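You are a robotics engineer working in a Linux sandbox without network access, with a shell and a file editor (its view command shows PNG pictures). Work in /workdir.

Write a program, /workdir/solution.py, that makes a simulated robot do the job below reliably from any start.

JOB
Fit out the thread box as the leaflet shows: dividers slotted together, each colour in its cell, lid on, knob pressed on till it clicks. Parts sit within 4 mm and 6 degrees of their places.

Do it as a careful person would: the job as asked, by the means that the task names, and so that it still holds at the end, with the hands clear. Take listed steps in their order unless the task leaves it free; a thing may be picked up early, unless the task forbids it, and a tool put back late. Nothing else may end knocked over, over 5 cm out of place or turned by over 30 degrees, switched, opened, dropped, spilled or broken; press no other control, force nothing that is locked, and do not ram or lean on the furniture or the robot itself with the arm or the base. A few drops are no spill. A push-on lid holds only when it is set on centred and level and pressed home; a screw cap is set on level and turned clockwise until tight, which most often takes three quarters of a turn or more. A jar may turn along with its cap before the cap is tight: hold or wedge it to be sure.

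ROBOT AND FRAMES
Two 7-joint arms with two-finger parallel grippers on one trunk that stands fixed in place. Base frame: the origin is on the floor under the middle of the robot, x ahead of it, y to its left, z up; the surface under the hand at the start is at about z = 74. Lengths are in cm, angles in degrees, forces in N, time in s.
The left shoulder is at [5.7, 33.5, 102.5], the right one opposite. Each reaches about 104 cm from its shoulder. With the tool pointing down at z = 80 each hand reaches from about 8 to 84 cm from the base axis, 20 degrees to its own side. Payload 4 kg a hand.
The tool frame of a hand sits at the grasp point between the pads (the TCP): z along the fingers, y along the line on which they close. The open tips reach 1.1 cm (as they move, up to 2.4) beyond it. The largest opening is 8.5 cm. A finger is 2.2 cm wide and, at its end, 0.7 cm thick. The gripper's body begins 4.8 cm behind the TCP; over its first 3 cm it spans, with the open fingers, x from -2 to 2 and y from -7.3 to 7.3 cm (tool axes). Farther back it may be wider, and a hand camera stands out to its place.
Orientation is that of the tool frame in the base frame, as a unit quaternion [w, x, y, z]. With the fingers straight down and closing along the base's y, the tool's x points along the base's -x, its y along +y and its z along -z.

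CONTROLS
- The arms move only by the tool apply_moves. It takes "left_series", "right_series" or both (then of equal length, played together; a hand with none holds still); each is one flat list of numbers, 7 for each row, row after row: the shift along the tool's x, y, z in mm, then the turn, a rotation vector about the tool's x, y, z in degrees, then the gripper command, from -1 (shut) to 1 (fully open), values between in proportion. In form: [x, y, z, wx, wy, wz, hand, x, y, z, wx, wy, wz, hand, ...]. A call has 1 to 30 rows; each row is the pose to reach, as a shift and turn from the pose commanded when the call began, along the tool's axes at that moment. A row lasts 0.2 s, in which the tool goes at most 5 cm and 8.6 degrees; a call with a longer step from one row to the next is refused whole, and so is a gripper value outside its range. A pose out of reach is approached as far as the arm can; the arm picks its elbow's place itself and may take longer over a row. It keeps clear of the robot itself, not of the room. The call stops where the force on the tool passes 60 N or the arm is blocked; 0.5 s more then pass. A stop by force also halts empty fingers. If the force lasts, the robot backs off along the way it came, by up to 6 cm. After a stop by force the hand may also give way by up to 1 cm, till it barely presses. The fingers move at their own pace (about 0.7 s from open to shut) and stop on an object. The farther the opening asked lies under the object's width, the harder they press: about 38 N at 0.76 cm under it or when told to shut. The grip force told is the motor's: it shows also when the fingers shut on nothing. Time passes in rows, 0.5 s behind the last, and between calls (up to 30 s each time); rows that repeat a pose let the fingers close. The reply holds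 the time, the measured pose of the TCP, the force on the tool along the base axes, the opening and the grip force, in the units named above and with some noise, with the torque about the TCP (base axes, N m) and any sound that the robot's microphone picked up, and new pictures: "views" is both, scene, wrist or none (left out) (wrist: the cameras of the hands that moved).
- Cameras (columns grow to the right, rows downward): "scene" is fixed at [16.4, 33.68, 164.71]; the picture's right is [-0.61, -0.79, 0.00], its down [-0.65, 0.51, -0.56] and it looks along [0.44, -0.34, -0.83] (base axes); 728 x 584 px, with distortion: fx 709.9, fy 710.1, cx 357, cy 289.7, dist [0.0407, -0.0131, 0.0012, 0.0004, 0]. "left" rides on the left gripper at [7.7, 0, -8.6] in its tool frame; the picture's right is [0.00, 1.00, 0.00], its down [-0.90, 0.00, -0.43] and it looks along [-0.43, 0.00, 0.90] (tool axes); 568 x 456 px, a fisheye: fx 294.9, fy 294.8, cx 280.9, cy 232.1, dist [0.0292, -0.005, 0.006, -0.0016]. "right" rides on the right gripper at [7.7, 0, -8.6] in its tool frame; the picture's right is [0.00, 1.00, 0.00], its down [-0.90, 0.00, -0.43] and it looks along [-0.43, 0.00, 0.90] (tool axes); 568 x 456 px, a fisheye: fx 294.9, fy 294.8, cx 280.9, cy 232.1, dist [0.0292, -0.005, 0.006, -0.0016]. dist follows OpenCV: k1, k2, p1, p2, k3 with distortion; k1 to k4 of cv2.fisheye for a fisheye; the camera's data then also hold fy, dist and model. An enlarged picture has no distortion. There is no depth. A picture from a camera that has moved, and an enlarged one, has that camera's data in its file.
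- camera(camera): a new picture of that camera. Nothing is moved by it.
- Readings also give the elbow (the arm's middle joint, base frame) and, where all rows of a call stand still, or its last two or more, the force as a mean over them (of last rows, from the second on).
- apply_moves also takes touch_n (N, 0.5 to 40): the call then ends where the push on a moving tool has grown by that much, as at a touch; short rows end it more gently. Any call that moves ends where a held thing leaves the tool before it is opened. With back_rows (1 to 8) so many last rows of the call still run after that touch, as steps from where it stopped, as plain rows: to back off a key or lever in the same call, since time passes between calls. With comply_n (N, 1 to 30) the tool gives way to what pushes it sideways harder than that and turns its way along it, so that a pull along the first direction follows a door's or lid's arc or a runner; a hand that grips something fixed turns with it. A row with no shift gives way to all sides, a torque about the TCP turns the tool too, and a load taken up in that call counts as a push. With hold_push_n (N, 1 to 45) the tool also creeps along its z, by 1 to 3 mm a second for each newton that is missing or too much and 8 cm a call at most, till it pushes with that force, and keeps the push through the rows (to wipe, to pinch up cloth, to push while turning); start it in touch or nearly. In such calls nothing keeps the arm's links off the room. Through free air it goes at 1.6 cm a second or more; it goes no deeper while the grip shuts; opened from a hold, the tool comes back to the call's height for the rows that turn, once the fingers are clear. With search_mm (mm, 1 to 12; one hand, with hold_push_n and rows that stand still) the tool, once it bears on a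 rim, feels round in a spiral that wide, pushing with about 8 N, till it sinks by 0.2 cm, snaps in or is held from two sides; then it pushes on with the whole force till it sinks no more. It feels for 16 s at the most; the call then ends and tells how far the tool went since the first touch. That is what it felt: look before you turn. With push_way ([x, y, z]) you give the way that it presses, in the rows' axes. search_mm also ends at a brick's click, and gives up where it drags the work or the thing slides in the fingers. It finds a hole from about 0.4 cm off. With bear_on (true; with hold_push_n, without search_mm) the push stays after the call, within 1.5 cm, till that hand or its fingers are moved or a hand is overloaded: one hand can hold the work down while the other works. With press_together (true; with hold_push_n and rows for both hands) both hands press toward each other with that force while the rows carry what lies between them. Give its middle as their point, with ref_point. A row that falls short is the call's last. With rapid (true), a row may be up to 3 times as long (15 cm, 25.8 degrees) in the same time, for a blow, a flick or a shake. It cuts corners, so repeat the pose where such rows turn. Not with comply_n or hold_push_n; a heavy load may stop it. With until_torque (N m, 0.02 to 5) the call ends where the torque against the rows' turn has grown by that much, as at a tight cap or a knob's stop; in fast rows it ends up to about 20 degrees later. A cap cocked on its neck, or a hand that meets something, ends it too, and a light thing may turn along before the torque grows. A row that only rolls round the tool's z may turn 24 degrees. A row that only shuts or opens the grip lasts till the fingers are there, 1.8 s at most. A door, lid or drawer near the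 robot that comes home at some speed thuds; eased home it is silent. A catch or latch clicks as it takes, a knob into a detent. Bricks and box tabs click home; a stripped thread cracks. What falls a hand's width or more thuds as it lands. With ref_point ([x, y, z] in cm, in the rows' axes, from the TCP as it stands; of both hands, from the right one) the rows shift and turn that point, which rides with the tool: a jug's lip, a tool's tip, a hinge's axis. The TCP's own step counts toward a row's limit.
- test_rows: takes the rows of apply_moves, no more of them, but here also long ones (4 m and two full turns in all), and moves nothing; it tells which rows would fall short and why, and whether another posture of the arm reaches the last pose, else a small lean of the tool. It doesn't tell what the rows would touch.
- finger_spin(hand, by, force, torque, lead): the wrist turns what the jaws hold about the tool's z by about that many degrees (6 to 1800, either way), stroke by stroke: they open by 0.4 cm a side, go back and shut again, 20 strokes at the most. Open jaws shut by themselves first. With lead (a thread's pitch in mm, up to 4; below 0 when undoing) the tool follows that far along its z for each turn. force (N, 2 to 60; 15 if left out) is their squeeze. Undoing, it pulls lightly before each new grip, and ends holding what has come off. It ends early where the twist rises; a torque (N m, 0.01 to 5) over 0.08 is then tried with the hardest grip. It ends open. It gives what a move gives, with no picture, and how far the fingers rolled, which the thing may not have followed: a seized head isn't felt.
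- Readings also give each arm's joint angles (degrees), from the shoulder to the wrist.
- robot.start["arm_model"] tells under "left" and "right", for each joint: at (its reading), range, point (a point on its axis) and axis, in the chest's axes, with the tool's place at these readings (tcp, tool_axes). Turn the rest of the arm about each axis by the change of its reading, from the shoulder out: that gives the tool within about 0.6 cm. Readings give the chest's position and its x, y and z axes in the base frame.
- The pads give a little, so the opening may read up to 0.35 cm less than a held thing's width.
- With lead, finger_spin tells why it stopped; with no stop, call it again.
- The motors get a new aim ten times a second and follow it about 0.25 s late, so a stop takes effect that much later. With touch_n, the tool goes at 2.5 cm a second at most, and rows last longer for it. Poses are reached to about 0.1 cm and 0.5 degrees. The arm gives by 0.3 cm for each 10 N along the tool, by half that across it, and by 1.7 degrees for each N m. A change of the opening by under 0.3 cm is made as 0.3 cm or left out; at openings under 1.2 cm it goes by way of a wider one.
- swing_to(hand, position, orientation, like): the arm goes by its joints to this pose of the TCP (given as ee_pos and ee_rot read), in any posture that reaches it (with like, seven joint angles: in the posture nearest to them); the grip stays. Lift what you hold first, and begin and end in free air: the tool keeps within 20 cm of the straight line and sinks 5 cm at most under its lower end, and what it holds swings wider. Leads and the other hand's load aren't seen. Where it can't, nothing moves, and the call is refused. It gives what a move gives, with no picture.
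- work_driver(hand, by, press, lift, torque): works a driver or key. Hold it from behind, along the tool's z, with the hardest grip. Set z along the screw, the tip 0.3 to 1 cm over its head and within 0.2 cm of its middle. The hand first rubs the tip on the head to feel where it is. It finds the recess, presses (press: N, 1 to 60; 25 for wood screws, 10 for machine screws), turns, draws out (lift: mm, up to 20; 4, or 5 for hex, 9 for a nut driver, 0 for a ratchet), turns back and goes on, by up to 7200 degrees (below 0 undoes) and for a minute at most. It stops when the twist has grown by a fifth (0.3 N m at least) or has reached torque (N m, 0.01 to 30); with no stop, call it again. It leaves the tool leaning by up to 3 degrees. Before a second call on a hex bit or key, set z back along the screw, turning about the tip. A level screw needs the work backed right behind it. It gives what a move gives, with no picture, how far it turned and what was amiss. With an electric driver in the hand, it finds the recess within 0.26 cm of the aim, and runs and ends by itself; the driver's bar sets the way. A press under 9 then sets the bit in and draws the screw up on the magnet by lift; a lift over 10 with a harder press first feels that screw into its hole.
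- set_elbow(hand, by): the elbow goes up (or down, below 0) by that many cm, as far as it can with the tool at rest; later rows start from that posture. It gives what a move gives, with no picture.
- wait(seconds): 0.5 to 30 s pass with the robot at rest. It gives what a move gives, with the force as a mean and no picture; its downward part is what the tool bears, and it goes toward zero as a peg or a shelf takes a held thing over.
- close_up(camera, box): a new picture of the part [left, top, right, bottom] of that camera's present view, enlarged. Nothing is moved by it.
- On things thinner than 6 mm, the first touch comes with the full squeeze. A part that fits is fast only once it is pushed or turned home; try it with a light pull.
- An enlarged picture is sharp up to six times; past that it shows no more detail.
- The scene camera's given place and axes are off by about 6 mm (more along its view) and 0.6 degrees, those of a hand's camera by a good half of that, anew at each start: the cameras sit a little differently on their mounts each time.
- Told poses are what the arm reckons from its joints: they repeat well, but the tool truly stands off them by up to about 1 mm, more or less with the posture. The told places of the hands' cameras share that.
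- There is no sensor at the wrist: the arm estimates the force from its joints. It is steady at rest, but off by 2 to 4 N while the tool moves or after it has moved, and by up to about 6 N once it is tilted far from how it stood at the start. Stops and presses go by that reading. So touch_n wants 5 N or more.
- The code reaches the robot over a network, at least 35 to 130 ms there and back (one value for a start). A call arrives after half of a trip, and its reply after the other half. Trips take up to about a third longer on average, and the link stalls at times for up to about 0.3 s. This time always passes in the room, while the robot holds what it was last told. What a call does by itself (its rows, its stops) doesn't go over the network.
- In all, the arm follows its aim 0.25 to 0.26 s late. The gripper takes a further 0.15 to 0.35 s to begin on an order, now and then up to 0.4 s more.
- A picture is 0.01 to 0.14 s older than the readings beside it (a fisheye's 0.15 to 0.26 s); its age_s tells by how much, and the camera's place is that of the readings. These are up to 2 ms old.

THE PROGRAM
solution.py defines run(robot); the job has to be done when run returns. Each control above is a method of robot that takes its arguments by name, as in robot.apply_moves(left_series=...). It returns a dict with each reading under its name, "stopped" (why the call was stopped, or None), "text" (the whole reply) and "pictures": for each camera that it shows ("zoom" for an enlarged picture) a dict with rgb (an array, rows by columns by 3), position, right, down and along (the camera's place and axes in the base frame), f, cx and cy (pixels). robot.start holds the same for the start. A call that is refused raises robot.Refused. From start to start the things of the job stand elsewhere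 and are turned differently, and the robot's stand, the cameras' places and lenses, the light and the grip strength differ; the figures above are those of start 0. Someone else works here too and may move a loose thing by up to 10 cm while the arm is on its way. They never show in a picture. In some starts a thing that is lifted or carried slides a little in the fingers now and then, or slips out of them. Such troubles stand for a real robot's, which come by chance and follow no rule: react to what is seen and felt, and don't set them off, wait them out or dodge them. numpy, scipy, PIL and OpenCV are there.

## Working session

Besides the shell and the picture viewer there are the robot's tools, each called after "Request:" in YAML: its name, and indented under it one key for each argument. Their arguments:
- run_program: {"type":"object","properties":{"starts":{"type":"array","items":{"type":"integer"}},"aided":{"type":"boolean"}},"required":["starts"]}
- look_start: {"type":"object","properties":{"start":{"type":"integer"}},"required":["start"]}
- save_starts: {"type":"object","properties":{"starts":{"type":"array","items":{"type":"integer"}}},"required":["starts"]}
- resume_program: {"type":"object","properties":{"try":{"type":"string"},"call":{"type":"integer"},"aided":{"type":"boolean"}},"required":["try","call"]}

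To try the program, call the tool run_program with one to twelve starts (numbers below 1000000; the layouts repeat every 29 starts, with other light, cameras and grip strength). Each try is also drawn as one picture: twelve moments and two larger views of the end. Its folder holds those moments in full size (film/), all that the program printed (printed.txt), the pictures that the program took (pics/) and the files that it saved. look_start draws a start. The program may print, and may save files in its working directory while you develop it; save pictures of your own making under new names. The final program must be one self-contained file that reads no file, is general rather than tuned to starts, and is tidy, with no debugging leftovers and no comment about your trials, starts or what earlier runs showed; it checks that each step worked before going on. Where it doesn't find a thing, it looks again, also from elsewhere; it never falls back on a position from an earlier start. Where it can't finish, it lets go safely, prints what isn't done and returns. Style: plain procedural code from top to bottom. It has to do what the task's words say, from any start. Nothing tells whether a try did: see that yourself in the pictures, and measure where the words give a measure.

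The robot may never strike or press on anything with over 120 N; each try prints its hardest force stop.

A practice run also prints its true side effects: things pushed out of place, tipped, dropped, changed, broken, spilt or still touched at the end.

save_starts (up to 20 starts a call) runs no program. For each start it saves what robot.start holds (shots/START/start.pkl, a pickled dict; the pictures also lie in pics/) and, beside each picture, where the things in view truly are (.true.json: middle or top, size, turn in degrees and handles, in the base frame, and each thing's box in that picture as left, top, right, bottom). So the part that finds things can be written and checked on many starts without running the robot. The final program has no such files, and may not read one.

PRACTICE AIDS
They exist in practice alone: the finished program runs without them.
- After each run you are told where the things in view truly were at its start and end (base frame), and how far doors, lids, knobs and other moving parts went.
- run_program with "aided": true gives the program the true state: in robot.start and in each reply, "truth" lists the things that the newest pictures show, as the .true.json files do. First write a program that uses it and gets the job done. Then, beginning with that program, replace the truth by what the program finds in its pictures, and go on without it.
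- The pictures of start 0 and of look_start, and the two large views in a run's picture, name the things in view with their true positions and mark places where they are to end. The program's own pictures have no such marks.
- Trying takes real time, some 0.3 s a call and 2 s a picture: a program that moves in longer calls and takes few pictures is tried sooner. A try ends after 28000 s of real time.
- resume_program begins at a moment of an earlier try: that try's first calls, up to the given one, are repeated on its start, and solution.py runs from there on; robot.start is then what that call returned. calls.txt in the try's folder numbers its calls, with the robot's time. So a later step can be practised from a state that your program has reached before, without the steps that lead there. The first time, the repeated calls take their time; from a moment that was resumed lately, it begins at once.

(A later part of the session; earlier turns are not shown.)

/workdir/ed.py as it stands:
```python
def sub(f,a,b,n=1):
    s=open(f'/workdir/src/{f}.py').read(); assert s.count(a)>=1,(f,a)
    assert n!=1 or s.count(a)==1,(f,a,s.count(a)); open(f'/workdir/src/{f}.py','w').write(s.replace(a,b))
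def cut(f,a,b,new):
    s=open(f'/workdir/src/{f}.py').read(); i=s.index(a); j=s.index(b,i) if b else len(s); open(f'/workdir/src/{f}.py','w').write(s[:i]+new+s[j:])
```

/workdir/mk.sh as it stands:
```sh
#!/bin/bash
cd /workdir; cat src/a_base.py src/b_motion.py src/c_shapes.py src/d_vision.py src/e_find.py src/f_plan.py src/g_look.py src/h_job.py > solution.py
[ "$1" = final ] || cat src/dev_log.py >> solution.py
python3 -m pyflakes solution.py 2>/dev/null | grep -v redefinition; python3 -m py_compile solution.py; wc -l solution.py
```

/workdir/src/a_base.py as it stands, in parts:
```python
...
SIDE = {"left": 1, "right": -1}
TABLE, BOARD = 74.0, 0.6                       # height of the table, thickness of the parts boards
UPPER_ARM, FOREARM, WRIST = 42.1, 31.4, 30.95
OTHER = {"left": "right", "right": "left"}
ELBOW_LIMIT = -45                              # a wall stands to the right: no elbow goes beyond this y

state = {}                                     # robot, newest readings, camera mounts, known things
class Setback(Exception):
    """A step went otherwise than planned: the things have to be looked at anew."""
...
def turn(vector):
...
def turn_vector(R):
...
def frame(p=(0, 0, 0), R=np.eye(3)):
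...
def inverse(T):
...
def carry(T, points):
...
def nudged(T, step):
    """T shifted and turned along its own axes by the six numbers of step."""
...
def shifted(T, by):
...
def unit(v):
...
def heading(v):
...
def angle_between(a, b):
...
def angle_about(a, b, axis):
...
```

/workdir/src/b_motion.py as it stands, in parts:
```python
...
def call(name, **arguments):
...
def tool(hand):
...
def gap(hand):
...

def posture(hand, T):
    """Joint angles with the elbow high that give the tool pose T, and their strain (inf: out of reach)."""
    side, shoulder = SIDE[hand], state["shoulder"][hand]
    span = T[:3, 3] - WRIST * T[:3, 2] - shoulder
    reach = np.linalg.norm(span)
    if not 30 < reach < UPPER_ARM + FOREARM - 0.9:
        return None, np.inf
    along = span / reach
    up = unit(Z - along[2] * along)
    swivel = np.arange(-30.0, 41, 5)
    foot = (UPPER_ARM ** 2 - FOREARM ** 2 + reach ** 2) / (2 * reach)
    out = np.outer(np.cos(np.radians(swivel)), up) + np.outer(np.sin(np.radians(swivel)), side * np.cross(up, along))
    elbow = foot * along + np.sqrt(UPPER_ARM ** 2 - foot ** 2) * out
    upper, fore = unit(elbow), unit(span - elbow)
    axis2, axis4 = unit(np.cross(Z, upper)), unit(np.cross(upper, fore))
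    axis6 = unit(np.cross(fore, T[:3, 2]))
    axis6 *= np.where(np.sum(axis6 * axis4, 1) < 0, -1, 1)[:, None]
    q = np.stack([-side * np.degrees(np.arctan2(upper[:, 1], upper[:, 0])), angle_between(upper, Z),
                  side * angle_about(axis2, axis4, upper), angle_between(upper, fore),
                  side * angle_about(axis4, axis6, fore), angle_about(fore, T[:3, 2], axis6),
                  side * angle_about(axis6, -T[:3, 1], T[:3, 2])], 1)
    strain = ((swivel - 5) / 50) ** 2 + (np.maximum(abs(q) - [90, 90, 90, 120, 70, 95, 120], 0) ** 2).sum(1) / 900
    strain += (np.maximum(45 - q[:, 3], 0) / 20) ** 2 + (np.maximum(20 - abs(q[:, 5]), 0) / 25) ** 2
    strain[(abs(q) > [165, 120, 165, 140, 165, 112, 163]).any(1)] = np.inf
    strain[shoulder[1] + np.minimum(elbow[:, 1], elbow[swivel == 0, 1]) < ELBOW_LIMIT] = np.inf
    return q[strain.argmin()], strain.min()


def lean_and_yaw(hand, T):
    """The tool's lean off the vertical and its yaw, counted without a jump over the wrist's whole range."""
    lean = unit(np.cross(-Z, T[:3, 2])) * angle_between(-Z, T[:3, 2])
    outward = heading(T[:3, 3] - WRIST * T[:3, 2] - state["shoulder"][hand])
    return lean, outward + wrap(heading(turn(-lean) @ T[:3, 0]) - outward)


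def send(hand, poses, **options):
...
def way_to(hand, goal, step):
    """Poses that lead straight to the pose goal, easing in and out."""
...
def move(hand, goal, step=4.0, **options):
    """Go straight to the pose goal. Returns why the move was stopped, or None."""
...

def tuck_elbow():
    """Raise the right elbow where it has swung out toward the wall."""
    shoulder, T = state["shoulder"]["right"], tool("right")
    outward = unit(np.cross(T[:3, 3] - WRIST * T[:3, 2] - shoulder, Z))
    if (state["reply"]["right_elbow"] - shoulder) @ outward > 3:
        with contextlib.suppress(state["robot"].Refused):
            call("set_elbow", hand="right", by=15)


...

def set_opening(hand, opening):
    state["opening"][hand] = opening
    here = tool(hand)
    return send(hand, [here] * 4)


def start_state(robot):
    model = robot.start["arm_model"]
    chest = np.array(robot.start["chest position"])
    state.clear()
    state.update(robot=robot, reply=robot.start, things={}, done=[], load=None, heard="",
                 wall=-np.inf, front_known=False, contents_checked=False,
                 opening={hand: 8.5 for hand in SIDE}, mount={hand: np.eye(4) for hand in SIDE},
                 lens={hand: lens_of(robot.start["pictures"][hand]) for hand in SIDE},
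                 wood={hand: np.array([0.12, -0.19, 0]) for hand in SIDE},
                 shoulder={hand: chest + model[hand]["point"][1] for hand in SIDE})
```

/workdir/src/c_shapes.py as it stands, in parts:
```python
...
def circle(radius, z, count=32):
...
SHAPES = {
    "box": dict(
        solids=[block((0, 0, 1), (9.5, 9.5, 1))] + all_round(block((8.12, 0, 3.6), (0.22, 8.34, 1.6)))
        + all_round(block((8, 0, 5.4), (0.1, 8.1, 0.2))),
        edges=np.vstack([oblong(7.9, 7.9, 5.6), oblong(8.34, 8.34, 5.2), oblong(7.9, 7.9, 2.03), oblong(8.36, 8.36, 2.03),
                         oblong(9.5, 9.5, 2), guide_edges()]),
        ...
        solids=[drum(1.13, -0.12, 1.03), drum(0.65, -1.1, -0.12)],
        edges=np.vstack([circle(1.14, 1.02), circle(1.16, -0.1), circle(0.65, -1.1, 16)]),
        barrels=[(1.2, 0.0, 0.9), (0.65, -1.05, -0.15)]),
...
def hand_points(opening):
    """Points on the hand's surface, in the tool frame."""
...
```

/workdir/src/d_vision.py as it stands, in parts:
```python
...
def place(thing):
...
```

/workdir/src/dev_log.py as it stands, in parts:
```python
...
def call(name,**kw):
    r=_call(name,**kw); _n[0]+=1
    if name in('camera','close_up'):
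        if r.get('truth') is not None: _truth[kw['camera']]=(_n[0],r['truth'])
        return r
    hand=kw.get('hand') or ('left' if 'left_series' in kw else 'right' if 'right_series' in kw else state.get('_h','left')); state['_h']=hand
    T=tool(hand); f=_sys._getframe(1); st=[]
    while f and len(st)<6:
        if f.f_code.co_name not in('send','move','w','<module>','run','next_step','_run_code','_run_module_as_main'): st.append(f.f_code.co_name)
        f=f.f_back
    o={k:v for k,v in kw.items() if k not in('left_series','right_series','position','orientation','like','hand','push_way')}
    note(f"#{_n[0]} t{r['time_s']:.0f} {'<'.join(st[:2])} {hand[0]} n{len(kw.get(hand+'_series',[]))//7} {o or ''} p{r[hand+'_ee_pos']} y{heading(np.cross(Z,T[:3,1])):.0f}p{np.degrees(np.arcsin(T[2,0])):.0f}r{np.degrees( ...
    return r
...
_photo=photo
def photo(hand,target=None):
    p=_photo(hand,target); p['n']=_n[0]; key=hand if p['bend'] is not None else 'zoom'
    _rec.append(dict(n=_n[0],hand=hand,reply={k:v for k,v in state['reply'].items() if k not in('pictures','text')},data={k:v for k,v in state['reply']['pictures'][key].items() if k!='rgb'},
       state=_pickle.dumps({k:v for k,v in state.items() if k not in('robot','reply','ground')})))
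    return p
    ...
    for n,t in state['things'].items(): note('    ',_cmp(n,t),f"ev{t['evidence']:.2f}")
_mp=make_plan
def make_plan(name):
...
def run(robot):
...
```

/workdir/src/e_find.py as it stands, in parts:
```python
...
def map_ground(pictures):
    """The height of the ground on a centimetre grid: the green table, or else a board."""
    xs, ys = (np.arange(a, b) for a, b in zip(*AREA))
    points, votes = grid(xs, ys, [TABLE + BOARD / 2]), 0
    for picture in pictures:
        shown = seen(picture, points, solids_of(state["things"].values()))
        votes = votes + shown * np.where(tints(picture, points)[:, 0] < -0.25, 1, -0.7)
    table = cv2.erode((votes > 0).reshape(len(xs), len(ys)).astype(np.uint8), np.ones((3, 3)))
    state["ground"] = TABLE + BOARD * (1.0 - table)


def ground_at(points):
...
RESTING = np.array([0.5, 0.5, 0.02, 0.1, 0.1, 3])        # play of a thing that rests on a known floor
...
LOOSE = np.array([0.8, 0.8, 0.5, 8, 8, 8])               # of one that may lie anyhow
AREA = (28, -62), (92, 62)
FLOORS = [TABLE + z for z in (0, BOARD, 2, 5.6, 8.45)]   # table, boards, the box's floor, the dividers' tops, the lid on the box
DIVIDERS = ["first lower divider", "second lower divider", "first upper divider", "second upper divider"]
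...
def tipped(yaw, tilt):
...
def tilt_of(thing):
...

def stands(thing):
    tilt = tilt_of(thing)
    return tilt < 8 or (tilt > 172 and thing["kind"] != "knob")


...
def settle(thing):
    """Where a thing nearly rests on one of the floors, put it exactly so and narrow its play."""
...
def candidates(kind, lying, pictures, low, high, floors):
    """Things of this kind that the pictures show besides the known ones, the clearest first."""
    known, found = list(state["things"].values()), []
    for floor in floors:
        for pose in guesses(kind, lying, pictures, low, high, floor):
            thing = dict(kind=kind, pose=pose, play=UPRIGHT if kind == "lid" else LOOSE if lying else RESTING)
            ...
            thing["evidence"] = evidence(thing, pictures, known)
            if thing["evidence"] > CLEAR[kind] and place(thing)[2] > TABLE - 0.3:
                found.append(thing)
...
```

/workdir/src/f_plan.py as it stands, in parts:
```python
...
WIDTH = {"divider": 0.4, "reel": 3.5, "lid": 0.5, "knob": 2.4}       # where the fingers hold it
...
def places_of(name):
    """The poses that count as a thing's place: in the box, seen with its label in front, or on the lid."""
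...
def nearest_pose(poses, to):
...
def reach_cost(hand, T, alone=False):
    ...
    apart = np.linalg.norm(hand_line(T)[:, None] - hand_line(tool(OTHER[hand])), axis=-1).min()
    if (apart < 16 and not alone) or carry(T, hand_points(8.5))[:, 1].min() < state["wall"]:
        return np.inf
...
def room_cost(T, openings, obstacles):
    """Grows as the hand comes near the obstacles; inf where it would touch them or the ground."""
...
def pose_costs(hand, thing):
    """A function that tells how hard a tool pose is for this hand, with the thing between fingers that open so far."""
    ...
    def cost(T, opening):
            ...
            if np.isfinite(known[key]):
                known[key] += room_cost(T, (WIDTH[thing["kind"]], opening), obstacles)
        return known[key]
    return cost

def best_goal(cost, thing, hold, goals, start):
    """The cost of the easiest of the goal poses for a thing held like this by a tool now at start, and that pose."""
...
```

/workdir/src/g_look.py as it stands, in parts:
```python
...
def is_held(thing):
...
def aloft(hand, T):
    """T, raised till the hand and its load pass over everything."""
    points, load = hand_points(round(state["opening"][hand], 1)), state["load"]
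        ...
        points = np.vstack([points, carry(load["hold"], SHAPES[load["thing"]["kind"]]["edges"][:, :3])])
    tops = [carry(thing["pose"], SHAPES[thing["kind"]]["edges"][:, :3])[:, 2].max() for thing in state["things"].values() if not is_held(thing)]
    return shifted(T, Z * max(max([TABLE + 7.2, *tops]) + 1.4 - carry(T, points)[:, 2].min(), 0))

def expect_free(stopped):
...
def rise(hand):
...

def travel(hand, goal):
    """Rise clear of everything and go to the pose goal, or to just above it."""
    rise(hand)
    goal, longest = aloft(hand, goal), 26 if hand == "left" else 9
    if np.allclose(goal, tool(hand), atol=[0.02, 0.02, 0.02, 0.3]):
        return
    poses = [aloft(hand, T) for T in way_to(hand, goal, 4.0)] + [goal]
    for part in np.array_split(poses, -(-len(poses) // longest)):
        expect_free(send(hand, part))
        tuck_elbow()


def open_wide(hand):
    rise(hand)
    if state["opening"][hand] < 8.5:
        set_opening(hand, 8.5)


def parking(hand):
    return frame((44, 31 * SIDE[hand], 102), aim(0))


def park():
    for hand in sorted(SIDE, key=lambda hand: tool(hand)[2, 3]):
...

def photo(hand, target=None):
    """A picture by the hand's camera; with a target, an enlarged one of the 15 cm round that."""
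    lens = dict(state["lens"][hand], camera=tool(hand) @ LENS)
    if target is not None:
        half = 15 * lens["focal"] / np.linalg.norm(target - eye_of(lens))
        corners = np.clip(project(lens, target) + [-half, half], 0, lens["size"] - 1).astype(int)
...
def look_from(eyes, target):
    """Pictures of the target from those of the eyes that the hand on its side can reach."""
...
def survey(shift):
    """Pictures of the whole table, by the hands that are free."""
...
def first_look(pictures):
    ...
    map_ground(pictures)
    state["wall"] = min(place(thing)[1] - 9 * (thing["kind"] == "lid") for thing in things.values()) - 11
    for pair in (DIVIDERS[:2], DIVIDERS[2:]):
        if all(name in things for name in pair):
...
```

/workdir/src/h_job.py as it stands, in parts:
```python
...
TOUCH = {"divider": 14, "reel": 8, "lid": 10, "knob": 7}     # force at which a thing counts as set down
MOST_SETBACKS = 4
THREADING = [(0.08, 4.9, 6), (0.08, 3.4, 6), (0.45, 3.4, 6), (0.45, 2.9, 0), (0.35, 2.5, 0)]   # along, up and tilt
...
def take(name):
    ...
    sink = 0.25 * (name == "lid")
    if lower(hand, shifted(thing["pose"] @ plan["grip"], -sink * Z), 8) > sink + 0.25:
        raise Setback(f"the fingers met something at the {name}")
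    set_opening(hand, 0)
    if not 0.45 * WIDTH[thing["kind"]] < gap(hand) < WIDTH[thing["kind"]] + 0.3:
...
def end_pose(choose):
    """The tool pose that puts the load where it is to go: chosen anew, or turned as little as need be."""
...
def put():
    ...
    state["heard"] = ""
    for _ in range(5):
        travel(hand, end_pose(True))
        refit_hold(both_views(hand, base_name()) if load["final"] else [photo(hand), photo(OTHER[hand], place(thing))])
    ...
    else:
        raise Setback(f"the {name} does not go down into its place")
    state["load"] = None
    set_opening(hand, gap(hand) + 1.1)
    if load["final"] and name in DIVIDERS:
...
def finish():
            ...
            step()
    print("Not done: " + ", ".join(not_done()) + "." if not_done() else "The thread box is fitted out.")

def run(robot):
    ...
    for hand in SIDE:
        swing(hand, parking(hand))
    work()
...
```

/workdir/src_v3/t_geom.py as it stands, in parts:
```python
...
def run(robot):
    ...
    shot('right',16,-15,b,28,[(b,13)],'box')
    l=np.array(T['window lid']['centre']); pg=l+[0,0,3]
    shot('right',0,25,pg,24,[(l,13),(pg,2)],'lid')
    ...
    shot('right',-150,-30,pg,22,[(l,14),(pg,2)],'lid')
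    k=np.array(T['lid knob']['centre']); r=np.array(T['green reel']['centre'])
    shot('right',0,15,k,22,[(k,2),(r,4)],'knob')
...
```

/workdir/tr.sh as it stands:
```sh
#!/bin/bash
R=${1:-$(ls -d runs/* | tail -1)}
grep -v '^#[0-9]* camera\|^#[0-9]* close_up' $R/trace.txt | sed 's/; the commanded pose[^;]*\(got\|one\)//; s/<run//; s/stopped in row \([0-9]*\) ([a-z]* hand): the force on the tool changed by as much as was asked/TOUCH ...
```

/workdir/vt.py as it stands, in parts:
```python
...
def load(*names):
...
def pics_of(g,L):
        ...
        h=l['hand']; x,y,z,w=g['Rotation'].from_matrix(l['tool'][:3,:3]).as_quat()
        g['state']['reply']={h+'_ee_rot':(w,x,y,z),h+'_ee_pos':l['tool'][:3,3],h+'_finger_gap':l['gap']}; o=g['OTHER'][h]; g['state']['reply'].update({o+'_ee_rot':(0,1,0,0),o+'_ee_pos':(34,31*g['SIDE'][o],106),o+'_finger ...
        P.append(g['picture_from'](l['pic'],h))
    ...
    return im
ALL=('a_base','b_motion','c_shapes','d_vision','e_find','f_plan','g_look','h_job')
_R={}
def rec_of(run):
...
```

```bash
cd /workdir && cp -r src src_v4 && cat > e1.py <<'E'
from ed import *
sub('a_base','''ELBOW_LIMIT = -45                              # a wall stands to the right: no elbow goes beyond this y
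''','''SWIVELS = np.arange(-45.0, 46, 5)              # of the elbow, outward from its highest place
''')
cut('b_motion','def posture(hand, T):','def lean_and_yaw','''def joints(hand):
    return np.array(state["reply"][hand + "_joint angles"])


def wrist_of(T):
    return T[:3, 3] - WRIST * T[:3, 2]


def postures(hand, T):
    """For each swivel: the joint angles that give the tool pose T, and the elbow's place."""
    side, span = SIDE[hand], wrist_of(T) - state["shoulder"][hand]
    along, reach = unit(span), min(np.linalg.norm(span), UPPER_ARM + FOREARM - 0.1)
    up = unit(Z - along[2] * along)
    foot = (UPPER_ARM ** 2 - FOREARM ** 2 + reach ** 2) / (2 * reach)
    out = np.outer(np.cos(np.radians(SWIVELS)), up) + np.outer(np.sin(np.radians(SWIVELS)), side * np.cross(up, along))
    elbow = foot * along + np.sqrt(UPPER_ARM ** 2 - foot ** 2) * out
    upper, fore = unit(elbow), unit(span - elbow)
    axis2, axis4 = unit(np.cross(Z, upper)), unit(np.cross(upper, fore))
    axis6 = unit(np.cross(fore, T[:3, 2]))
    axis6 *= np.where(angle_between(axis6, axis4) > 120, -1, 1)[:, None]
    q = np.stack([-side * np.degrees(np.arctan2(upper[:, 1], upper[:, 0])), angle_between(upper, Z),
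                  side * angle_about(axis2, axis4, upper), angle_between(upper, fore),
                  side * angle_about(axis4, axis6, fore), angle_about(fore, T[:3, 2], axis6),
                  side * angle_about(axis6, -T[:3, 1], T[:3, 2])], 1)
    return q, state["shoulder"][hand] + elbow


def posture(hand, T):
    """The easiest joint angles that give the tool pose T, and their strain (inf: out of reach, or too near the wall)."""
    wrist = wrist_of(T)
    if not 31 < np.linalg.norm(wrist - state["shoulder"][hand]) < UPPER_ARM + FOREARM - 0.9 or wrist[1] < state["wall"] + 9.5:
        return None, np.inf
    q, elbows = postures(hand, T)
    room = elbows[:, 1] - state["wall"]
    strain = ((SWIVELS - 5) / 45) ** 2 + (np.maximum(abs(q) - [90, 90, 90, 120, 70, 95, 115], 0) ** 2).sum(1) / 900
    strain += (np.maximum(45 - q[:, 3], 0) / 20) ** 2 + np.clip((30 - q[:, 5]) / 15, 0, 2) ** 2 + (np.maximum(20 - room, 0) / 8) ** 2
    strain[(abs(q) > [150, 110, 150, 138, 150, 110, 158]).any(1) | (room < 11.5) | (abs(SWIVELS) > 35)] = np.inf
    return q[strain.argmin()], strain.min()


def arm_at(hand, q):
    """The tool's pose at these joint angles, and a point on each joint's axis with its direction."""
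    model, T, points, axes = state["robot"].start["arm_model"][hand], frame(state["robot"].start["chest position"]), [], []
    for point, axis, angle in zip(np.array(model["point"]), np.array(model["axis"]), q - model["at"]):
        points.append(carry(T, point))
        axes.append(T[:3, :3] @ axis)
        R = turn(axis * angle)
        T = T @ frame(point - R @ point, R)
    return T @ frame(model["tcp"], np.transpose(model["tool_axes"])), np.array(points), np.array(axes)


def leeways(hand, q, poses):
    """The arm follows rows with the least turning of its joints: how far from trouble it is at each (under 0: in trouble)."""
    found = []
    for goal in poses:
        for share in (0.5, 1):
            T, points, axes = arm_at(hand, q)
            slopes = np.hstack([np.cross(axes, T[:3, 3] - points) / 100, axes])
            error = np.r_[(goal - T)[:3, 3] / 100, np.radians(turn_vector(goal[:3, :3] @ T[:3, :3].T))]
            q = q + share * np.degrees(slopes @ np.linalg.solve(slopes.T @ slopes + 1e-5 * np.eye(6), error))
        shoulder, elbow, wrist = points[1::2]
        swivel = angle_between(np.cross(elbow - shoulder, wrist - shoulder), np.cross(Z, wrist - shoulder))
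        found.append(min((([168, 120, 168, 143, 135, 114, 168] - abs(q)) / 15).min(), (50 - swivel) / 20, (elbow[1] - state["wall"] - 10) / 5))
    return np.array(found)


def outlook(hand, q, poses):
    """How many of the poses the arm can follow from these joint angles, and its least leeway on them."""
    leeway = leeways(hand, q, [tool(hand), *poses])
    count = int(np.argmax(np.append(leeway[1:], -99) < min(leeway[0] - 0.1, 0)))
    return count, round(min(leeway[:count + 1].min(), 0.6), 1)


def swing(hand, goal, like):
    """Carry the hand through free air by its joints, into a posture like that one."""
    x, y, z, w = Rotation.from_matrix(goal[:3, :3]).as_quat()
    with contextlib.suppress(state["robot"].Refused):
        return call("swing_to", hand=hand, position=goal[:3, 3].tolist(), orientation=[float(v) for v in (w, x, y, z)],
                    like=like.tolist())["stopped"]


def steer_elbow(hand, poses):
    """If need be, swivel the elbow to where the arm can follow the poses farthest. Returns how many it can follow."""
    here, q = tool(hand), joints(hand)
    now = outlook(hand, q, poses)
    if now[0] < len(poses):
        options, elbows = postures(hand, here)
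        at = np.linalg.norm(elbows - state["reply"][hand + "_elbow"], axis=1).argmin()
        near = [i for i in range(0, len(options), 2) if abs(options[i] - q)[4] < 100]
        best, _, to = max([(now, 0, at)] + [(outlook(hand, options[i], poses), -abs(i - at), i) for i in near])
        for i in np.rint(np.linspace(at, to, -(-abs(to - at) // 4) + 1)[1:]).astype(int):
            swing(hand, here, options[i])
        now = outlook(hand, joints(hand), poses)
    return now[0]


''')
sub('b_motion','heading(T[:3, 3] - WRIST * T[:3, 2] - state["shoulder"][hand])','heading(wrist_of(T) - state["shoulder"][hand])')
cut('b_motion','def tuck_elbow','def set_opening','')
sub('b_motion','wall=-np.inf, front_known','wall=NEAREST_WALL, shunned=[], front_known')
sub('a_base','''SWIVELS =''','''NEAREST_WALL = -49                             # a wall stands along the table's right edge; its y till that has been seen
SWIVELS =''')
# travel
sub('g_look','''    """T, raised till the hand and its load pass over everything."""''','''    """T, shifted till the hand and its load pass over everything and keep off the wall."""''')
sub('g_look','''    return shifted(T, Z * max(max([TABLE + 7.2, *tops]) + 1.4 - carry(T, points)[:, 2].min(), 0))''',
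'''    bounds = (-np.inf, state["wall"] + 1.5, max([TABLE + 7.2, *tops]) + 1.4)
    return shifted(T, np.maximum(bounds - carry(T, points).min(0), 0))''')
cut('g_look','def travel(','def open_wide','''def travel(hand, goal):
    """Rise clear of everything and go to the pose goal, or to just above it in a posture that suits the way down."""
    rise(hand)
    high = aloft(hand, goal)
    if np.allclose(high, tool(hand), atol=[0.02, 0.02, 0.02, 0.3]) and high[2, 3] < goal[2, 3] + 0.1:
        return
    down = [shifted(high, -depth * Z) for depth in np.linspace(0, high[2, 3] - goal[2, 3], 4)]
    for _ in range(5):
        way = [aloft(hand, T) for T in way_to(hand, high, 4.0)] + [high]
        count = steer_elbow(hand, way + down)
        part = way[:min(count if count > len(way) else max(count - 2, 0), 30)]
        expect_free(part and send(hand, part))
        if count == len(way + down) and len(part) == len(way):
            return
    like = posture(hand, high)[0]
    if like is None:
        raise Setback(f"the {hand} arm can't get where it should")
    expect_free(move(hand, shifted(tool(hand), 6 * Z)))
    expect_free(swing(hand, shifted(high, 6 * Z), like))
    expect_free(move(hand, high))


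''')
sub('h_job','swing(hand, parking(hand))','swing(hand, parking(hand), posture(hand, parking(hand))[0])')
sub('g_look','''    state["wall"] = min(place(thing)[1] - 9 * (thing["kind"] == "lid") for thing in things.values()) - 11
''','')
sub('e_find','''    """The height of the ground on a centimetre grid: the green table, or else a board."""''','''    """The height of the ground on a centimetre grid: the green table, or else a board. The wall is where the green ends."""''')
sub('e_find','''    state["ground"] = TABLE + BOARD * (1.0 - table)
''','''    state["ground"] = TABLE + BOARD * (1.0 - table)
    state["wall"] = min(ys[np.argmax(table[6:36].mean(0) > 0.4)] - 1.5, NEAREST_WALL)
''')
sub('e_find','AREA = (28, -62), (92, 62)','AREA = (28, -68), (92, 62)')
sub('f_plan','carry(T, hand_points(8.5))[:, 1].min() < state["wall"]:','carry(T, hand_points(8.5))[:, 1].min() < state["wall"] + 1.5:')
# shunning
sub('f_plan','''                known[key] += room_cost(T, (WIDTH[thing["kind"]], opening), obstacles)
''','''                known[key] += room_cost(T, (WIDTH[thing["kind"]], opening), obstacles)
                known[key] += sum(3 for bad in state["shunned"] if np.allclose(T, bad, atol=[0.3, 0.3, 0.3, 2]))
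''')
sub('h_job','''> sink + 0.25:
''','''> sink + 0.25:
        state["shunned"].append(thing["pose"] @ plan["grip"])
''')
sub('h_job','''    for _ in range(5):
        travel(hand, end_pose(True))''','''    for attempt in range(5):
        travel(hand, end_pose(True))''')
sub('h_job','''            break
    else:
        raise Setback(f"the {name} does not go down''','''            break
        state["shunned"] += [end] * (attempt > 1)
    else:
        raise Setback(f"the {name} does not go down''')
sub('h_job','MOST_SETBACKS = 4','MOST_SETBACKS = 8')
# knob
sub('c_shapes','circle(0.65, -1.1, 16)]),','circle(0.65, -1.1, 16), circle(0.22, -1.1, 12)]),')
sub('e_find','''and place(thing)[2] > TABLE - 0.3:''','''and heights(thing).min() > TABLE - 0.3:''')
sub('e_find','''def stands(thing):''','''def heights(thing):
    return carry(thing["pose"], SHAPES[thing["kind"]]["edges"][:, :3])[:, 2]


def stands(thing):''')
sub('g_look','''carry(thing["pose"], SHAPES[thing["kind"]]["edges"][:, :3])[:, 2].max() for''','heights(thing).max() for')
E
python3 e1.py && cat > sim.py <<'E'
# kinematic dry run of the whole job on true layouts
from vt import *
import json,traceback
g=load(*ALL); globals().update(g)
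np.set_printoptions(precision=1,suppress=True,linewidth=200)
WALL={0:-65,1:-70,2:-55,3:-50,5:-60,7:-65,11:-55,16:-55,19:-65,20:-55,27:-60}
def layout(s):
    T={}
    for q in (s,s+29):
      for f in glob.glob(f'shots/{q}/pics/*.true.json'):
        for t in json.load(open(f))['things']: T[t['name']+(str(round(t['centre'][0]/2)) if 'div' in t['name'] else '')]=t
    th={}; D=sorted([t for t in T.values() if 'div' in t['name']],key=lambda t:t['centre'][0]); D=[D[0]]+[b for a,b in zip(D,D[1:]) if b['centre'][0]-a['centre'][0]>1]
    for n,t in zip(DIVIDERS,D): th[n]=dict(kind='divider',pose=frame(t['centre'],tipped(t['yaw'],t['tilt'])))
    for t in T.values():
        n=t['name']; c=np.array(t['centre'])
        if n=='thread box': th['box']=dict(kind='box',pose=frame(c-2.8*Z,tipped(t['yaw'],0)))
        elif n=='window lid': th['lid']=dict(kind='lid',pose=frame(c-3.6*Z,tipped(t['yaw'],0)))
        elif n=='lid knob': th['knob']=dict(kind='knob',pose=frame(c,tipped(t['yaw']-90,t['tilt'])))
    for t in T.values():
        n=t['name']; c=np.array(t['centre'])
        if 'reel' in n:
            yaw=t['yaw']+90
            if 20<t['tilt']<70: yaw=heading(place(th['box'])-c)
            th[n.split()[0]]=dict(kind='reel',pose=frame(c+.05*Z*(t['tilt']>80),tipped(yaw if t['tilt']>10 else 0,t['tilt'])))
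    gr=np.full(np.subtract(AREA[1],AREA[0]),TABLE+.6); gr[:19,:]=TABLE
    by=int(place(th['box'])[1]-AREA[0][1]); gr[:,by-13:by+13]=TABLE; gr[:,:by-46]=TABLE
    for n,t in th.items():
        t['play']=RESTING
        if t['kind'] in('reel','knob'):
            i,j=np.rint(place(t)[:2]-AREA[0]).astype(int); low=heights(t).min()<74.3
            gr[max(i-3,0):i+4,max(j-3,0):j+4]=TABLE+(0 if low else .6)
    lo=min(place(t)[1]-9*(n=='lid') for n,t in th.items())
    return th,gr,WALL.get(s,min(-50,5*np.floor((lo-11)/5)))
class Robot:
    class Refused(Exception): pass
    def __init__(s,n,wall):
        s.start=pickle.load(open(f'shots/{n}/start.pkl','rb')); s.q={h:np.array(s.start[h+'_joint angles']) for h in SIDE}; s.gap={h:8.5 for h in SIDE}
        s.rows=s.calls=s.swings=s.big=0; s.wall=wall; s.room=99; s.ev=[]; s.qmax=np.zeros(7); s.dev=0
    def reply(s):
        r=dict(text='heard: snap',stopped=None); s.calls+=1
        for h in SIDE:
            T,P,_=arm_at(h,s.q[h]); x,y,z,w=Rotation.from_matrix(T[:3,:3]).as_quat()
            r.update({h+'_ee_pos':T[:3,3],h+'_ee_rot':(w,x,y,z),h+'_finger_gap':s.gap[h],h+'_joint angles':s.q[h].copy(),h+'_elbow':P[3]})
        return r
    def ik(s,h,q,G,shares=(.33,.5,1,1)):
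        for k in shares:
            T,P,A=arm_at(h,q); J=np.hstack([np.cross(A,T[:3,3]-P)/100,A]); e=np.r_[(G-T)[:3,3]/100,np.radians(turn_vector(G[:3,:3]@T[:3,:3].T))]
            q=q+k*np.degrees(J@np.linalg.solve(J.T@J+1e-5*np.eye(6),e))
        return q,P
    def apply_moves(s,left_series=None,right_series=None,**o):
        h='left' if left_series else 'right'; R=np.reshape(left_series or right_series,(-1,7)); T0=arm_at(h,s.q[h])[0]; prev=T0
        assert len(R)<=30
        for r in R:
            G=nudged(T0,np.r_[r[:3]/10,r[3:6]])
            if np.linalg.norm((G-prev)[:3,3])>5 or np.linalg.norm(turn_vector(G[:3,:3]@prev[:3,:3].T))>8.6: raise s.Refused('row too long')
            prev=G; s.q[h],P=s.ik(h,s.q[h],G); s.rows+=1; s.room=min(s.room,P[3][1]-s.wall); s.qmax=np.maximum(s.qmax,abs(s.q[h]))
            if (abs(s.q[h])>[175,126,175,145,175,117,175]).any(): s.ev.append(f'LIMIT {h} {s.q[h]}'); break
        o=(R[-1,6]+1)*4.25; s.gap[h]=o if o>.01 else g['_w']; return s.reply()
    def swing_to(s,hand,position,orientation,like):
        w,x,y,z=orientation; G=frame(position,Rotation.from_quat([x,y,z,w]).as_matrix()); q0=s.q[hand]; T0=arm_at(hand,q0)[0]
        s.q[hand]=s.ik(hand,np.array(like),G,(1,1,1,1))[0]
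        if np.linalg.norm((T0-G)[:3,3])<.1:
            s.swings+=1; d=np.linalg.norm((arm_at(hand,(q0+s.q[hand])/2)[0]-G)[:3,3]); s.dev=max(s.dev,d)
            if d>1.5: s.ev.append(f'dev{d:.1f} {q0.round()}>{s.q[hand].round()}')
        elif s.calls>2: s.big+=1; s.ev.append(f'BIG {hand} {T0[:3,3]}{q0.round()}>{G[:3,3]}{s.q[hand].round()}')
        return s.reply()
def desc(T): return f"y{heading(np.cross(Z,T[:3,1])):.0f}p{np.degrees(np.arcsin(T[2,0])):.0f}"
for n in map(int,sys.argv[1:]):
    th,gr,wall=layout(n); rb=Robot(n,wall); out=[]; t0=time.time()
    def first_look(p): state['things'].update(th); state.update(ground=gr,wall=max(wall+.5,-69.5))
    def take_stock(shift):
        survey(shift)
        if not state['things']: first_look(0)
    def confirm(name,p): return True
    def find_front():
        for o in (0,180):
            eye,label=carry(state['things']['box']['pose']@frame(R=turn(Z*o)),[(0,-25,24),(0,-9.5,1)])
            if eye[0]<82: look_from([eye],label)
        state['front_known']=True
    def search(names,*a,**k): state['things'][names[0]]=th[names[0]]
    mp=g.setdefault('_mp',g['make_plan'])
    def make_plan(name):
        p=mp(name); g['_w']=WIDTH[p['thing']['kind']]; t=p['thing']
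        if p['cost']>5.5 or not p['final']:
            G=t['pose']@p['grip']; goal=best_goal(pose_costs(p['hand'],t),t,p['hold'],p['goals'],G)[1]
            out.append(f"{name[:8]}{'' if p['final'] else '^'}{p['hand'][0]} c{p['cost']:.1f} {desc(G)}>{desc(goal@inverse(p['hold']))}@{goal[0,3]:.0f},{goal[1,3]:.0f}")
        return p
    def refit(name,*a,**k):
        if not is_held(state['things'][name]): settle(state['things'][name])
        return True
    g.update(photo=lambda *a:dict(),refit=refit,confirm=confirm,take_stock=take_stock,find_front=find_front,search=search,refit_hold=lambda p:0,make_plan=make_plan,_w=0,MOST_SETBACKS=2,print=lambda s:out.append(s) if 'fitted' not in s else 0)
    try: run(rb)
    except Exception: out.append(traceback.format_exc()[-500:])
    print(n,f'{time.time()-t0:.0f}s w{wall:.0f} room{rb.room:.1f} rows{rb.rows} sw{rb.swings} dev{rb.dev:.1f} q{rb.qmax.astype(int)}','; '.join(out),'|',' '.join(rb.ev[:3]),flush=True)
E
export OMP_NUM_THREADS=1; (python3 sim.py 3 20 2 > s1.txt 2>&1 &  python3 sim.py 27 5 6 > s2.txt 2>&1; wait); cat s1.txt s2.txt
```

```text
3 59s w-50 room15.1 rows7739 sw1 dev1.1 q[ 68  74  40 129  49  99 114] Not done: first lower divider, second lower divider, first upper divider, second upper divider, red, orange, yellow, green, blue, purple, pink, white, black, lid, knob. | 
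20 82s w-55 room21.4 rows8420 sw0 dev0.0 q[ 67  73  54 129  41  79 110] Not done: first lower divider, second lower divider, first upper divider, second upper divider, red, orange, yellow, green, blue, purple, pink, white, black, lid, knob. | 
2 56s w-55 room21.4 rows8397 sw1 dev1.0 q[ 67  77  65 129  61  87 118] Not done: first lower divider, second lower divider, first upper divider, second upper divider, red, orange, yellow, green, blue, purple, pink, white, black, lid, knob. | 
27 100s w-60 room24.9 rows7706 sw0 dev0.0 q[ 67  59  39 129  37  79 109] Not done: first lower divider, second lower divider, first upper divider, second upper divider, red, orange, yellow, green, blue, purple, pink, white, black, lid, knob. | 
5 71s w-60 room26.4 rows8291 sw0 dev0.0 q[ 67  70  64 129  60  79 116] Not done: first lower divider, second lower divider, first upper divider, second upper divider, red, orange, yellow, green, blue, purple, pink, white, black, lid, knob. | 
6 64s w-65 room31.3 rows7722 sw0 dev0.0 q[ 67  72  54 129  39  83 124] Not done: first lower divider, second lower divider, first upper divider, second upper divider, red, orange, yellow, green, blue, purple, pink, white, black, lid, knob. | 
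```

```bash
cd /workdir && python3 - <<'E'
s=open('sim.py').read()
s=s.replace("    def confirm(name,p): return True\n","    def confirm(name,p):\n        t=state['things'][name]; t['pose']=nearest_pose(places_of(name),t['pose']); return True\n")
open('sim.py','w').write(s)
E
export OMP_NUM_THREADS=1; (python3 sim.py 3 20 2 > s1.txt 2>&1 &  python3 sim.py 27 5 6 > s2.txt 2>&1; wait); cat s1.txt s2.txt
```

```text
3 34s w-50 room10.7 rows2351 sw3 dev1.6 q[ 72  74  63 129  64  99 143] purple^r c3.3 y2p-30>y-90p61@48,-30 | dev1.6 [ -6.  25. -10. 117.   5.  29.  23.]>[ 26.  26.  33. 118. -32.  33.  58.]
20 29s w-55 room13.0 rows2354 sw2 dev0.4 q[ 67  70  53 129  59  87 120] blue^l c2.1 y-56p-0>y-120p41@46,2 | 
2 32s w-55 room12.0 rows2737 sw5 dev1.0 q[ 69  77  65 129  61  96 138] purple^r c0.7 y85p0>y60p-0@44,-28; purple^r c3.3 y60p-30>y-90p60@44,-28; white^l c2.1 y6p-30>y-120p60@52,26 | 
27 47s w-60 room14.6 rows3284 sw1 dev0.6 q[ 88  74  58 129  51  90 139] red^l c3.8 y-3p-30>y-90p60@38,44; green^r c2.7 y0p-30>y-60p60@38,-8; knob^r c4.8 y30p-30>y-90p60@44,-24; knob^r c1.5 y90p-0>y90p-30@38,-16; knob^r c2.0 y-90p-15>y120p45@38,-6 | 
5 33s w-60 room16.6 rows2573 sw2 dev0.5 q[ 77  74  64 129  60  92 148] yellow^l c2.3 y-5p-30>y-150p60@40,2; green^r c2.8 y89p-30>y-90p60@38,-18 | 
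6 31s w-65 room20.3 rows2430 sw1 dev1.2 q[ 95  73  70 129  47  90 138] green^r c2.6 y85p-30>y-60p60@38,-12 | 
```

```bash
cd /workdir && export OMP_NUM_THREADS=1; (python3 sim.py 0 1 4 7 8 9 10 11 12 13 14 15 > s1.txt 2>&1 &  python3 sim.py 16 17 18 19 21 22 23 24 25 26 28 > s2.txt 2>&1; wait); cat s1.txt s2.txt | cut -c1-420
```

```text
0 30s w-65 room23.0 rows2171 sw1 dev0.9 q[ 67  69  57 129  39  87 123]  | 
1 27s w-70 room23.8 rows2307 sw3 dev0.9 q[ 71  78  61 129  57  93 145] pink^l c2.3 y-0p-30>y-120p60@38,12 | 
4 35s w-50 room13.0 rows2574 sw3 dev1.1 q[ 68  73  56 130  48  89 154] red^l c0.4 y-1p0>y-0p0@38,16; red^l c2.2 y-0p-30>y-150p60@38,-4 | 
7 33s w-65 room19.6 rows2399 sw1 dev0.9 q[ 67  75  51 129  61  86 137] knob^r c2.0 y-106p30>y-90p-30@44,-24 | 
8 27s w-60 room13.3 rows2163 sw1 dev0.8 q[ 67  73  55 129  43  83 115]  | 
9 29s w-55 room13.5 rows2475 sw1 dev0.5 q[ 67  75  63 129  50  89 120] purple^r c4.6 y94p-30>y-90p60@50,-44 | 
10 26s w-50 room11.8 rows2139 sw2 dev1.0 q[ 68  72  64 129  51  91 134]  | 
11 28s w-55 room11.0 rows2140 sw3 dev0.6 q[ 67  76  67 129  60  88 117]  | 
12 28s w-65 room20.7 rows2078 sw1 dev0.3 q[ 67  75  67 129  61  87 115]  | 
13 37s w-50 room16.4 rows2219 sw1 dev1.0 q[ 68  65  66 129  44  85 119]  | 
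14 27s w-65 room16.8 rows2354 sw2 dev0.3 q[ 67  79  63 129  61  87 129] red^l c3.2 y-5p-30>y-120p60@40,14 | 
15 35s w-55 room17.7 rows2161 sw1 dev0.8 q[ 67  72  70 129  53  89 120]  | 
16 32s w-55 room12.6 rows2243 sw2 dev0.8 q[ 67  71  66 129  69  87 158] blue^l c1.8 y-72p-0>y-120p42@40,2 | 
17 28s w-50 room16.4 rows2172 sw4 dev0.6 q[ 74  74  75 129  73  91 113]  | 
18 36s w-50 room11.7 rows2161 sw1 dev0.8 q[ 67  70  62 129  42  90 127]  | 
19 28s w-65 room13.4 rows2349 sw3 dev0.9 q[ 67  77  62 129  52  97 127] white^l c2.1 y0p-30>y-120p61@52,20 | 
21 28s w-65 room13.6 rows2742 sw4 dev0.9 q[ 99  79  64 129  80  98 136] orange^l c3.8 y-0p-30>y-150p60@44,8; blue^l c0.7 y-95p0>y-90p0@42,-2; blue^l c2.0 y90p-30>y30p60@42,-12 | 
22 27s w-50 room14.1 rows2358 sw3 dev0.9 q[ 67  79  56 129  52  84 133] red^l c3.6 y4p-30>y-120p61@44,24 | 
23 26s w-60 room15.5 rows2320 sw3 dev0.9 q[ 75  72  53 129  51  90 130] blue^l c2.8 y-105p-30>y-120p59@44,-14 | 
24 25s w-60 room19.2 rows2414 sw2 dev0.3 q[ 67  70  59 129  47  88 146] yellow^l c2.3 y-3p-30>y-90p60@42,38 | 
25 31s w-55 room12.9 rows2324 sw1 dev0.6 q[ 67  71  55 129  45  91 144] black^l c2.3 y2p-30>y-90p60@42,38 | 
26 34s w-55 room12.4 rows2634 sw3 dev0.3 q[ 67  75  65 129  51  86 131] red^l c0.5 y-1p-0>y-0p-0@38,14; red^l c2.1 y-0p-30>y-150p60@38,-6 | 
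28 25s w-65 room12.7 rows2165 sw1 dev0.8 q[ 67  73  51 129  41  85 118]  | 
```

```bash
cd /workdir && for s in 0 1 2 7 11 16; do echo == $s; cat runs/019_start$s/printed.txt; done; ./tr.sh runs/019_start1 | grep -B7 -A1 "SETBACK" | cut -c1-260
```

```text
== 0
The thread box is fitted out.
== 1
Setback: the lid is no longer where it was.
Setback: stopped in row 3 (right hand): the held thing left the tool; the commanded pose is now the measured one.
The thread box is fitted out.
== 2
Setback: the fingers met something at the purple.
Setback: stopped in row 9 (right hand): the arm was blocked (upper arm on something outside); the commanded pose is now the measured one.
The thread box is fitted out.
== 7
Setback: the red is no longer where it was.
The thread box is fitted out.
== 11
Setback: the orange is no longer where it was.
Setback: the blue slipped out of the fingers.
The thread box is fitted out.
== 16
The thread box is fitted out.
   refit [400, 401] OK ev0.41 moved0.16 box [66.72 -9.13 76.8 ] y-7.6 t0.0 | err[ 0.02 -0.13  0.  ] y-8.0 t0
   hold [400, 401] ev0.30>0.54 d[-0.08  0.09 -0.07][-0.16 -0.18 -1.18] before  err[0.01 0.   0.  ] y84.0 t1 after lid [66.51 -8.79 86.96] y-6.1 t0.7 | err[-0.09  0.01  0.06] y84.0 t1
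#402 t760 lower<set_down r n9 {'touch_n': 8} p[66.91, -9.23, 89.3] y-48p10r-0 F[-1.4, -0.3, -2.8] g0.47 q[39, 54, 34, 54, -18, 73, -62] e-12 d[ 0.7 -0.3  0.3][ 0.  -0.1 -0.1]  
#403 t764 lower<set_down r n13 {'touch_n': 10} p[66.85, -9.23, 85.04] y-48p10r-0 F[-2.4, 0.7, 2.1] g0.47 q[39, 57, 33, 58, -19, 67, -62] e-11 d[ 0.1 -0.3  2.2][ 0.  -0.1 -0.1]  
#404 t765 set_opening<put r n4  p[66.8, -9.21, 84.83] y-48p10r-0 F[-0.3, 2.1, 2.0] g1.73 q[39, 57, 33, 58, -19, 67, -62] e-11 d[-0.5  0.2 -2.1][0. 0. 0.]  
#405 t766 rise<put r n2  p[66.78, -9.29, 86.48] y-48p10r-0 F[-0.8, 0.6, -3.9] g1.73 q[39, 56, 33, 57, -19, 69, -62] e-12 d[-0.2 -0.8 -0.7][ 0.  0. -0.]  
   refit [406, 407] FAILED ev0.05 moved0.00 lid [66.74 -9.15 79.67] y-7.7 t0.1 | err[ 0.04  0.05 -1.53] y82.0 t0
SETBACK the lid is no longer where it was
#408 t768 travel<park r n6  p[62.84, -12.94, 89.1] y-40p8r1 F[-1.2, 1.0, -1.1] g1.6 q[38, 47, 31, 69, -16, 65, -50] e-14 d[ 87.4  84.4 -60.2][ -1.4  -4.3 -18.3] stopped in row 3 (right hand): the held thing left the tool 
SETBACK stopped in row 3 (right hand): the held thing left the tool
#409 t770 travel<park r n6  p[51.05, -24.21, 97.15] y-15p3r2 F[-1.1, 0.9, -1.6] g1.6 q[30, 24, 26, 92, -8, 64, -18] e-25 d[-0.4 -0.1  0.1][ 0.  -0.1  0.1]  
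```

```bash
cd /workdir && export OMP_NUM_THREADS=1 && python3 - <<'E'
from ed import *
sub('b_motion','-(-abs(to - at) // 4)','-(-abs(to - at) // 3)')
sub('h_job','set_opening(hand, gap(hand) + 1.1)','set_opening(hand, gap(hand) + (3 if name == "lid" else 1.1))')
E
cat > w4.py <<'E'
from vt import *
import re
g=load(*ALL); globals().update(g); np.set_printoptions(precision=2,suppress=True)
for run in ['019_start27','019_start7','019_start0','019_start16']:
    R=rec_of(run); L=open(f'runs/{run}/trace.txt').read().split('\n')
    i=next(i for i,l in enumerate(L) if l.startswith('PLAN knob') or 'get at the knob' in l); n=max(int(l[1:].split()[0]) for l in L[:i] if l.startswith('#'))
    ns=[r['n'] for r in R['rec'] if r['n']<=n+1][-3:]
    P=at(g,run,*ns); k=state['things'].pop('knob'); m=place(k)
    C=candidates('knob',True,P,m[:2]-5,m[:2]+5,[f for f in FLOORS if 0<m[2]-f<4])
    print(run,ns,[(v['centre'],v['tilt']) for v in P[0]['truth'] if 'knob' in v['name']],[(place(c).round(2).tolist(),round(tilt_of(c)),round(float(c['evidence']),2)) for c in C[:5]])
E
python3 w4.py
```

```text
019_start27 [573, 579, 583] [([54.7, -47.0, 75.1], 180)] [([54.63, -47.13, 75.07], 180, 0.41), ([54.63, -47.13, 75.07], 180, 0.41), ([54.54, -47.24, 75.1], 60, 0.2), ([54.53, -47.25, 75.1], 60, 0.19), ([54.52, -46.99, 75.1], 60, 0.19)]
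019_start7 [439, 445, 449] [([53.8, -48.0, 75.1], 60)] [([53.72, -48.03, 75.11], 60, 0.32), ([53.72, -48.03, 75.11], 60, 0.32), ([53.74, -48.39, 75.1], 0, 0.28), ([53.73, -48.39, 75.1], 0, 0.28)]
019_start0 [360, 366, 370] [([51.7, -47.2, 75.7], 0)] [([51.78, -47.29, 75.71], 0, 0.46), ([51.78, -47.29, 75.71], 0, 0.46), ([51.76, -47.27, 76.66], 176, 0.31), ([51.76, -47.26, 76.65], 176, 0.31), ([51.76, -46.98, 75.96], 52, 0.22)]
019_start16 [380, 386, 390] [] [([35.27, -34.76, 75.1], 0, 0.51), ([35.27, -34.77, 75.1], 0, 0.51), ([35.26, -34.76, 75.99], 179, 0.36), ([35.27, -34.76, 75.99], 179, 0.36), ([35.08, -34.6, 75.18], 36, 0.33)]
```

```bash
cd /workdir && python3 - <<'E'
from ed import *
sub('g_look','''def photo(hand, target=None):
    """A picture by the hand's camera; with a target, an enlarged one of the 15 cm round that."""''','''def photo(hand, target=None, span=15):
    """A picture by the hand's camera; with a target, an enlarged one that spans so far round that."""''')
sub('g_look','half = 15 * lens','half = span * lens')
sub('dev_log','''def photo(hand,target=None):
    p=_photo(hand,target);''','''def photo(hand,target=None,span=15):
    if _sys._getframe(2).f_code.co_name=='inspect': photo(hand,_sys._getframe(1).f_locals['target'],9)
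    p=_photo(hand,target,span);''')
E
./mk.sh
```

```text
1640 solution.py
```

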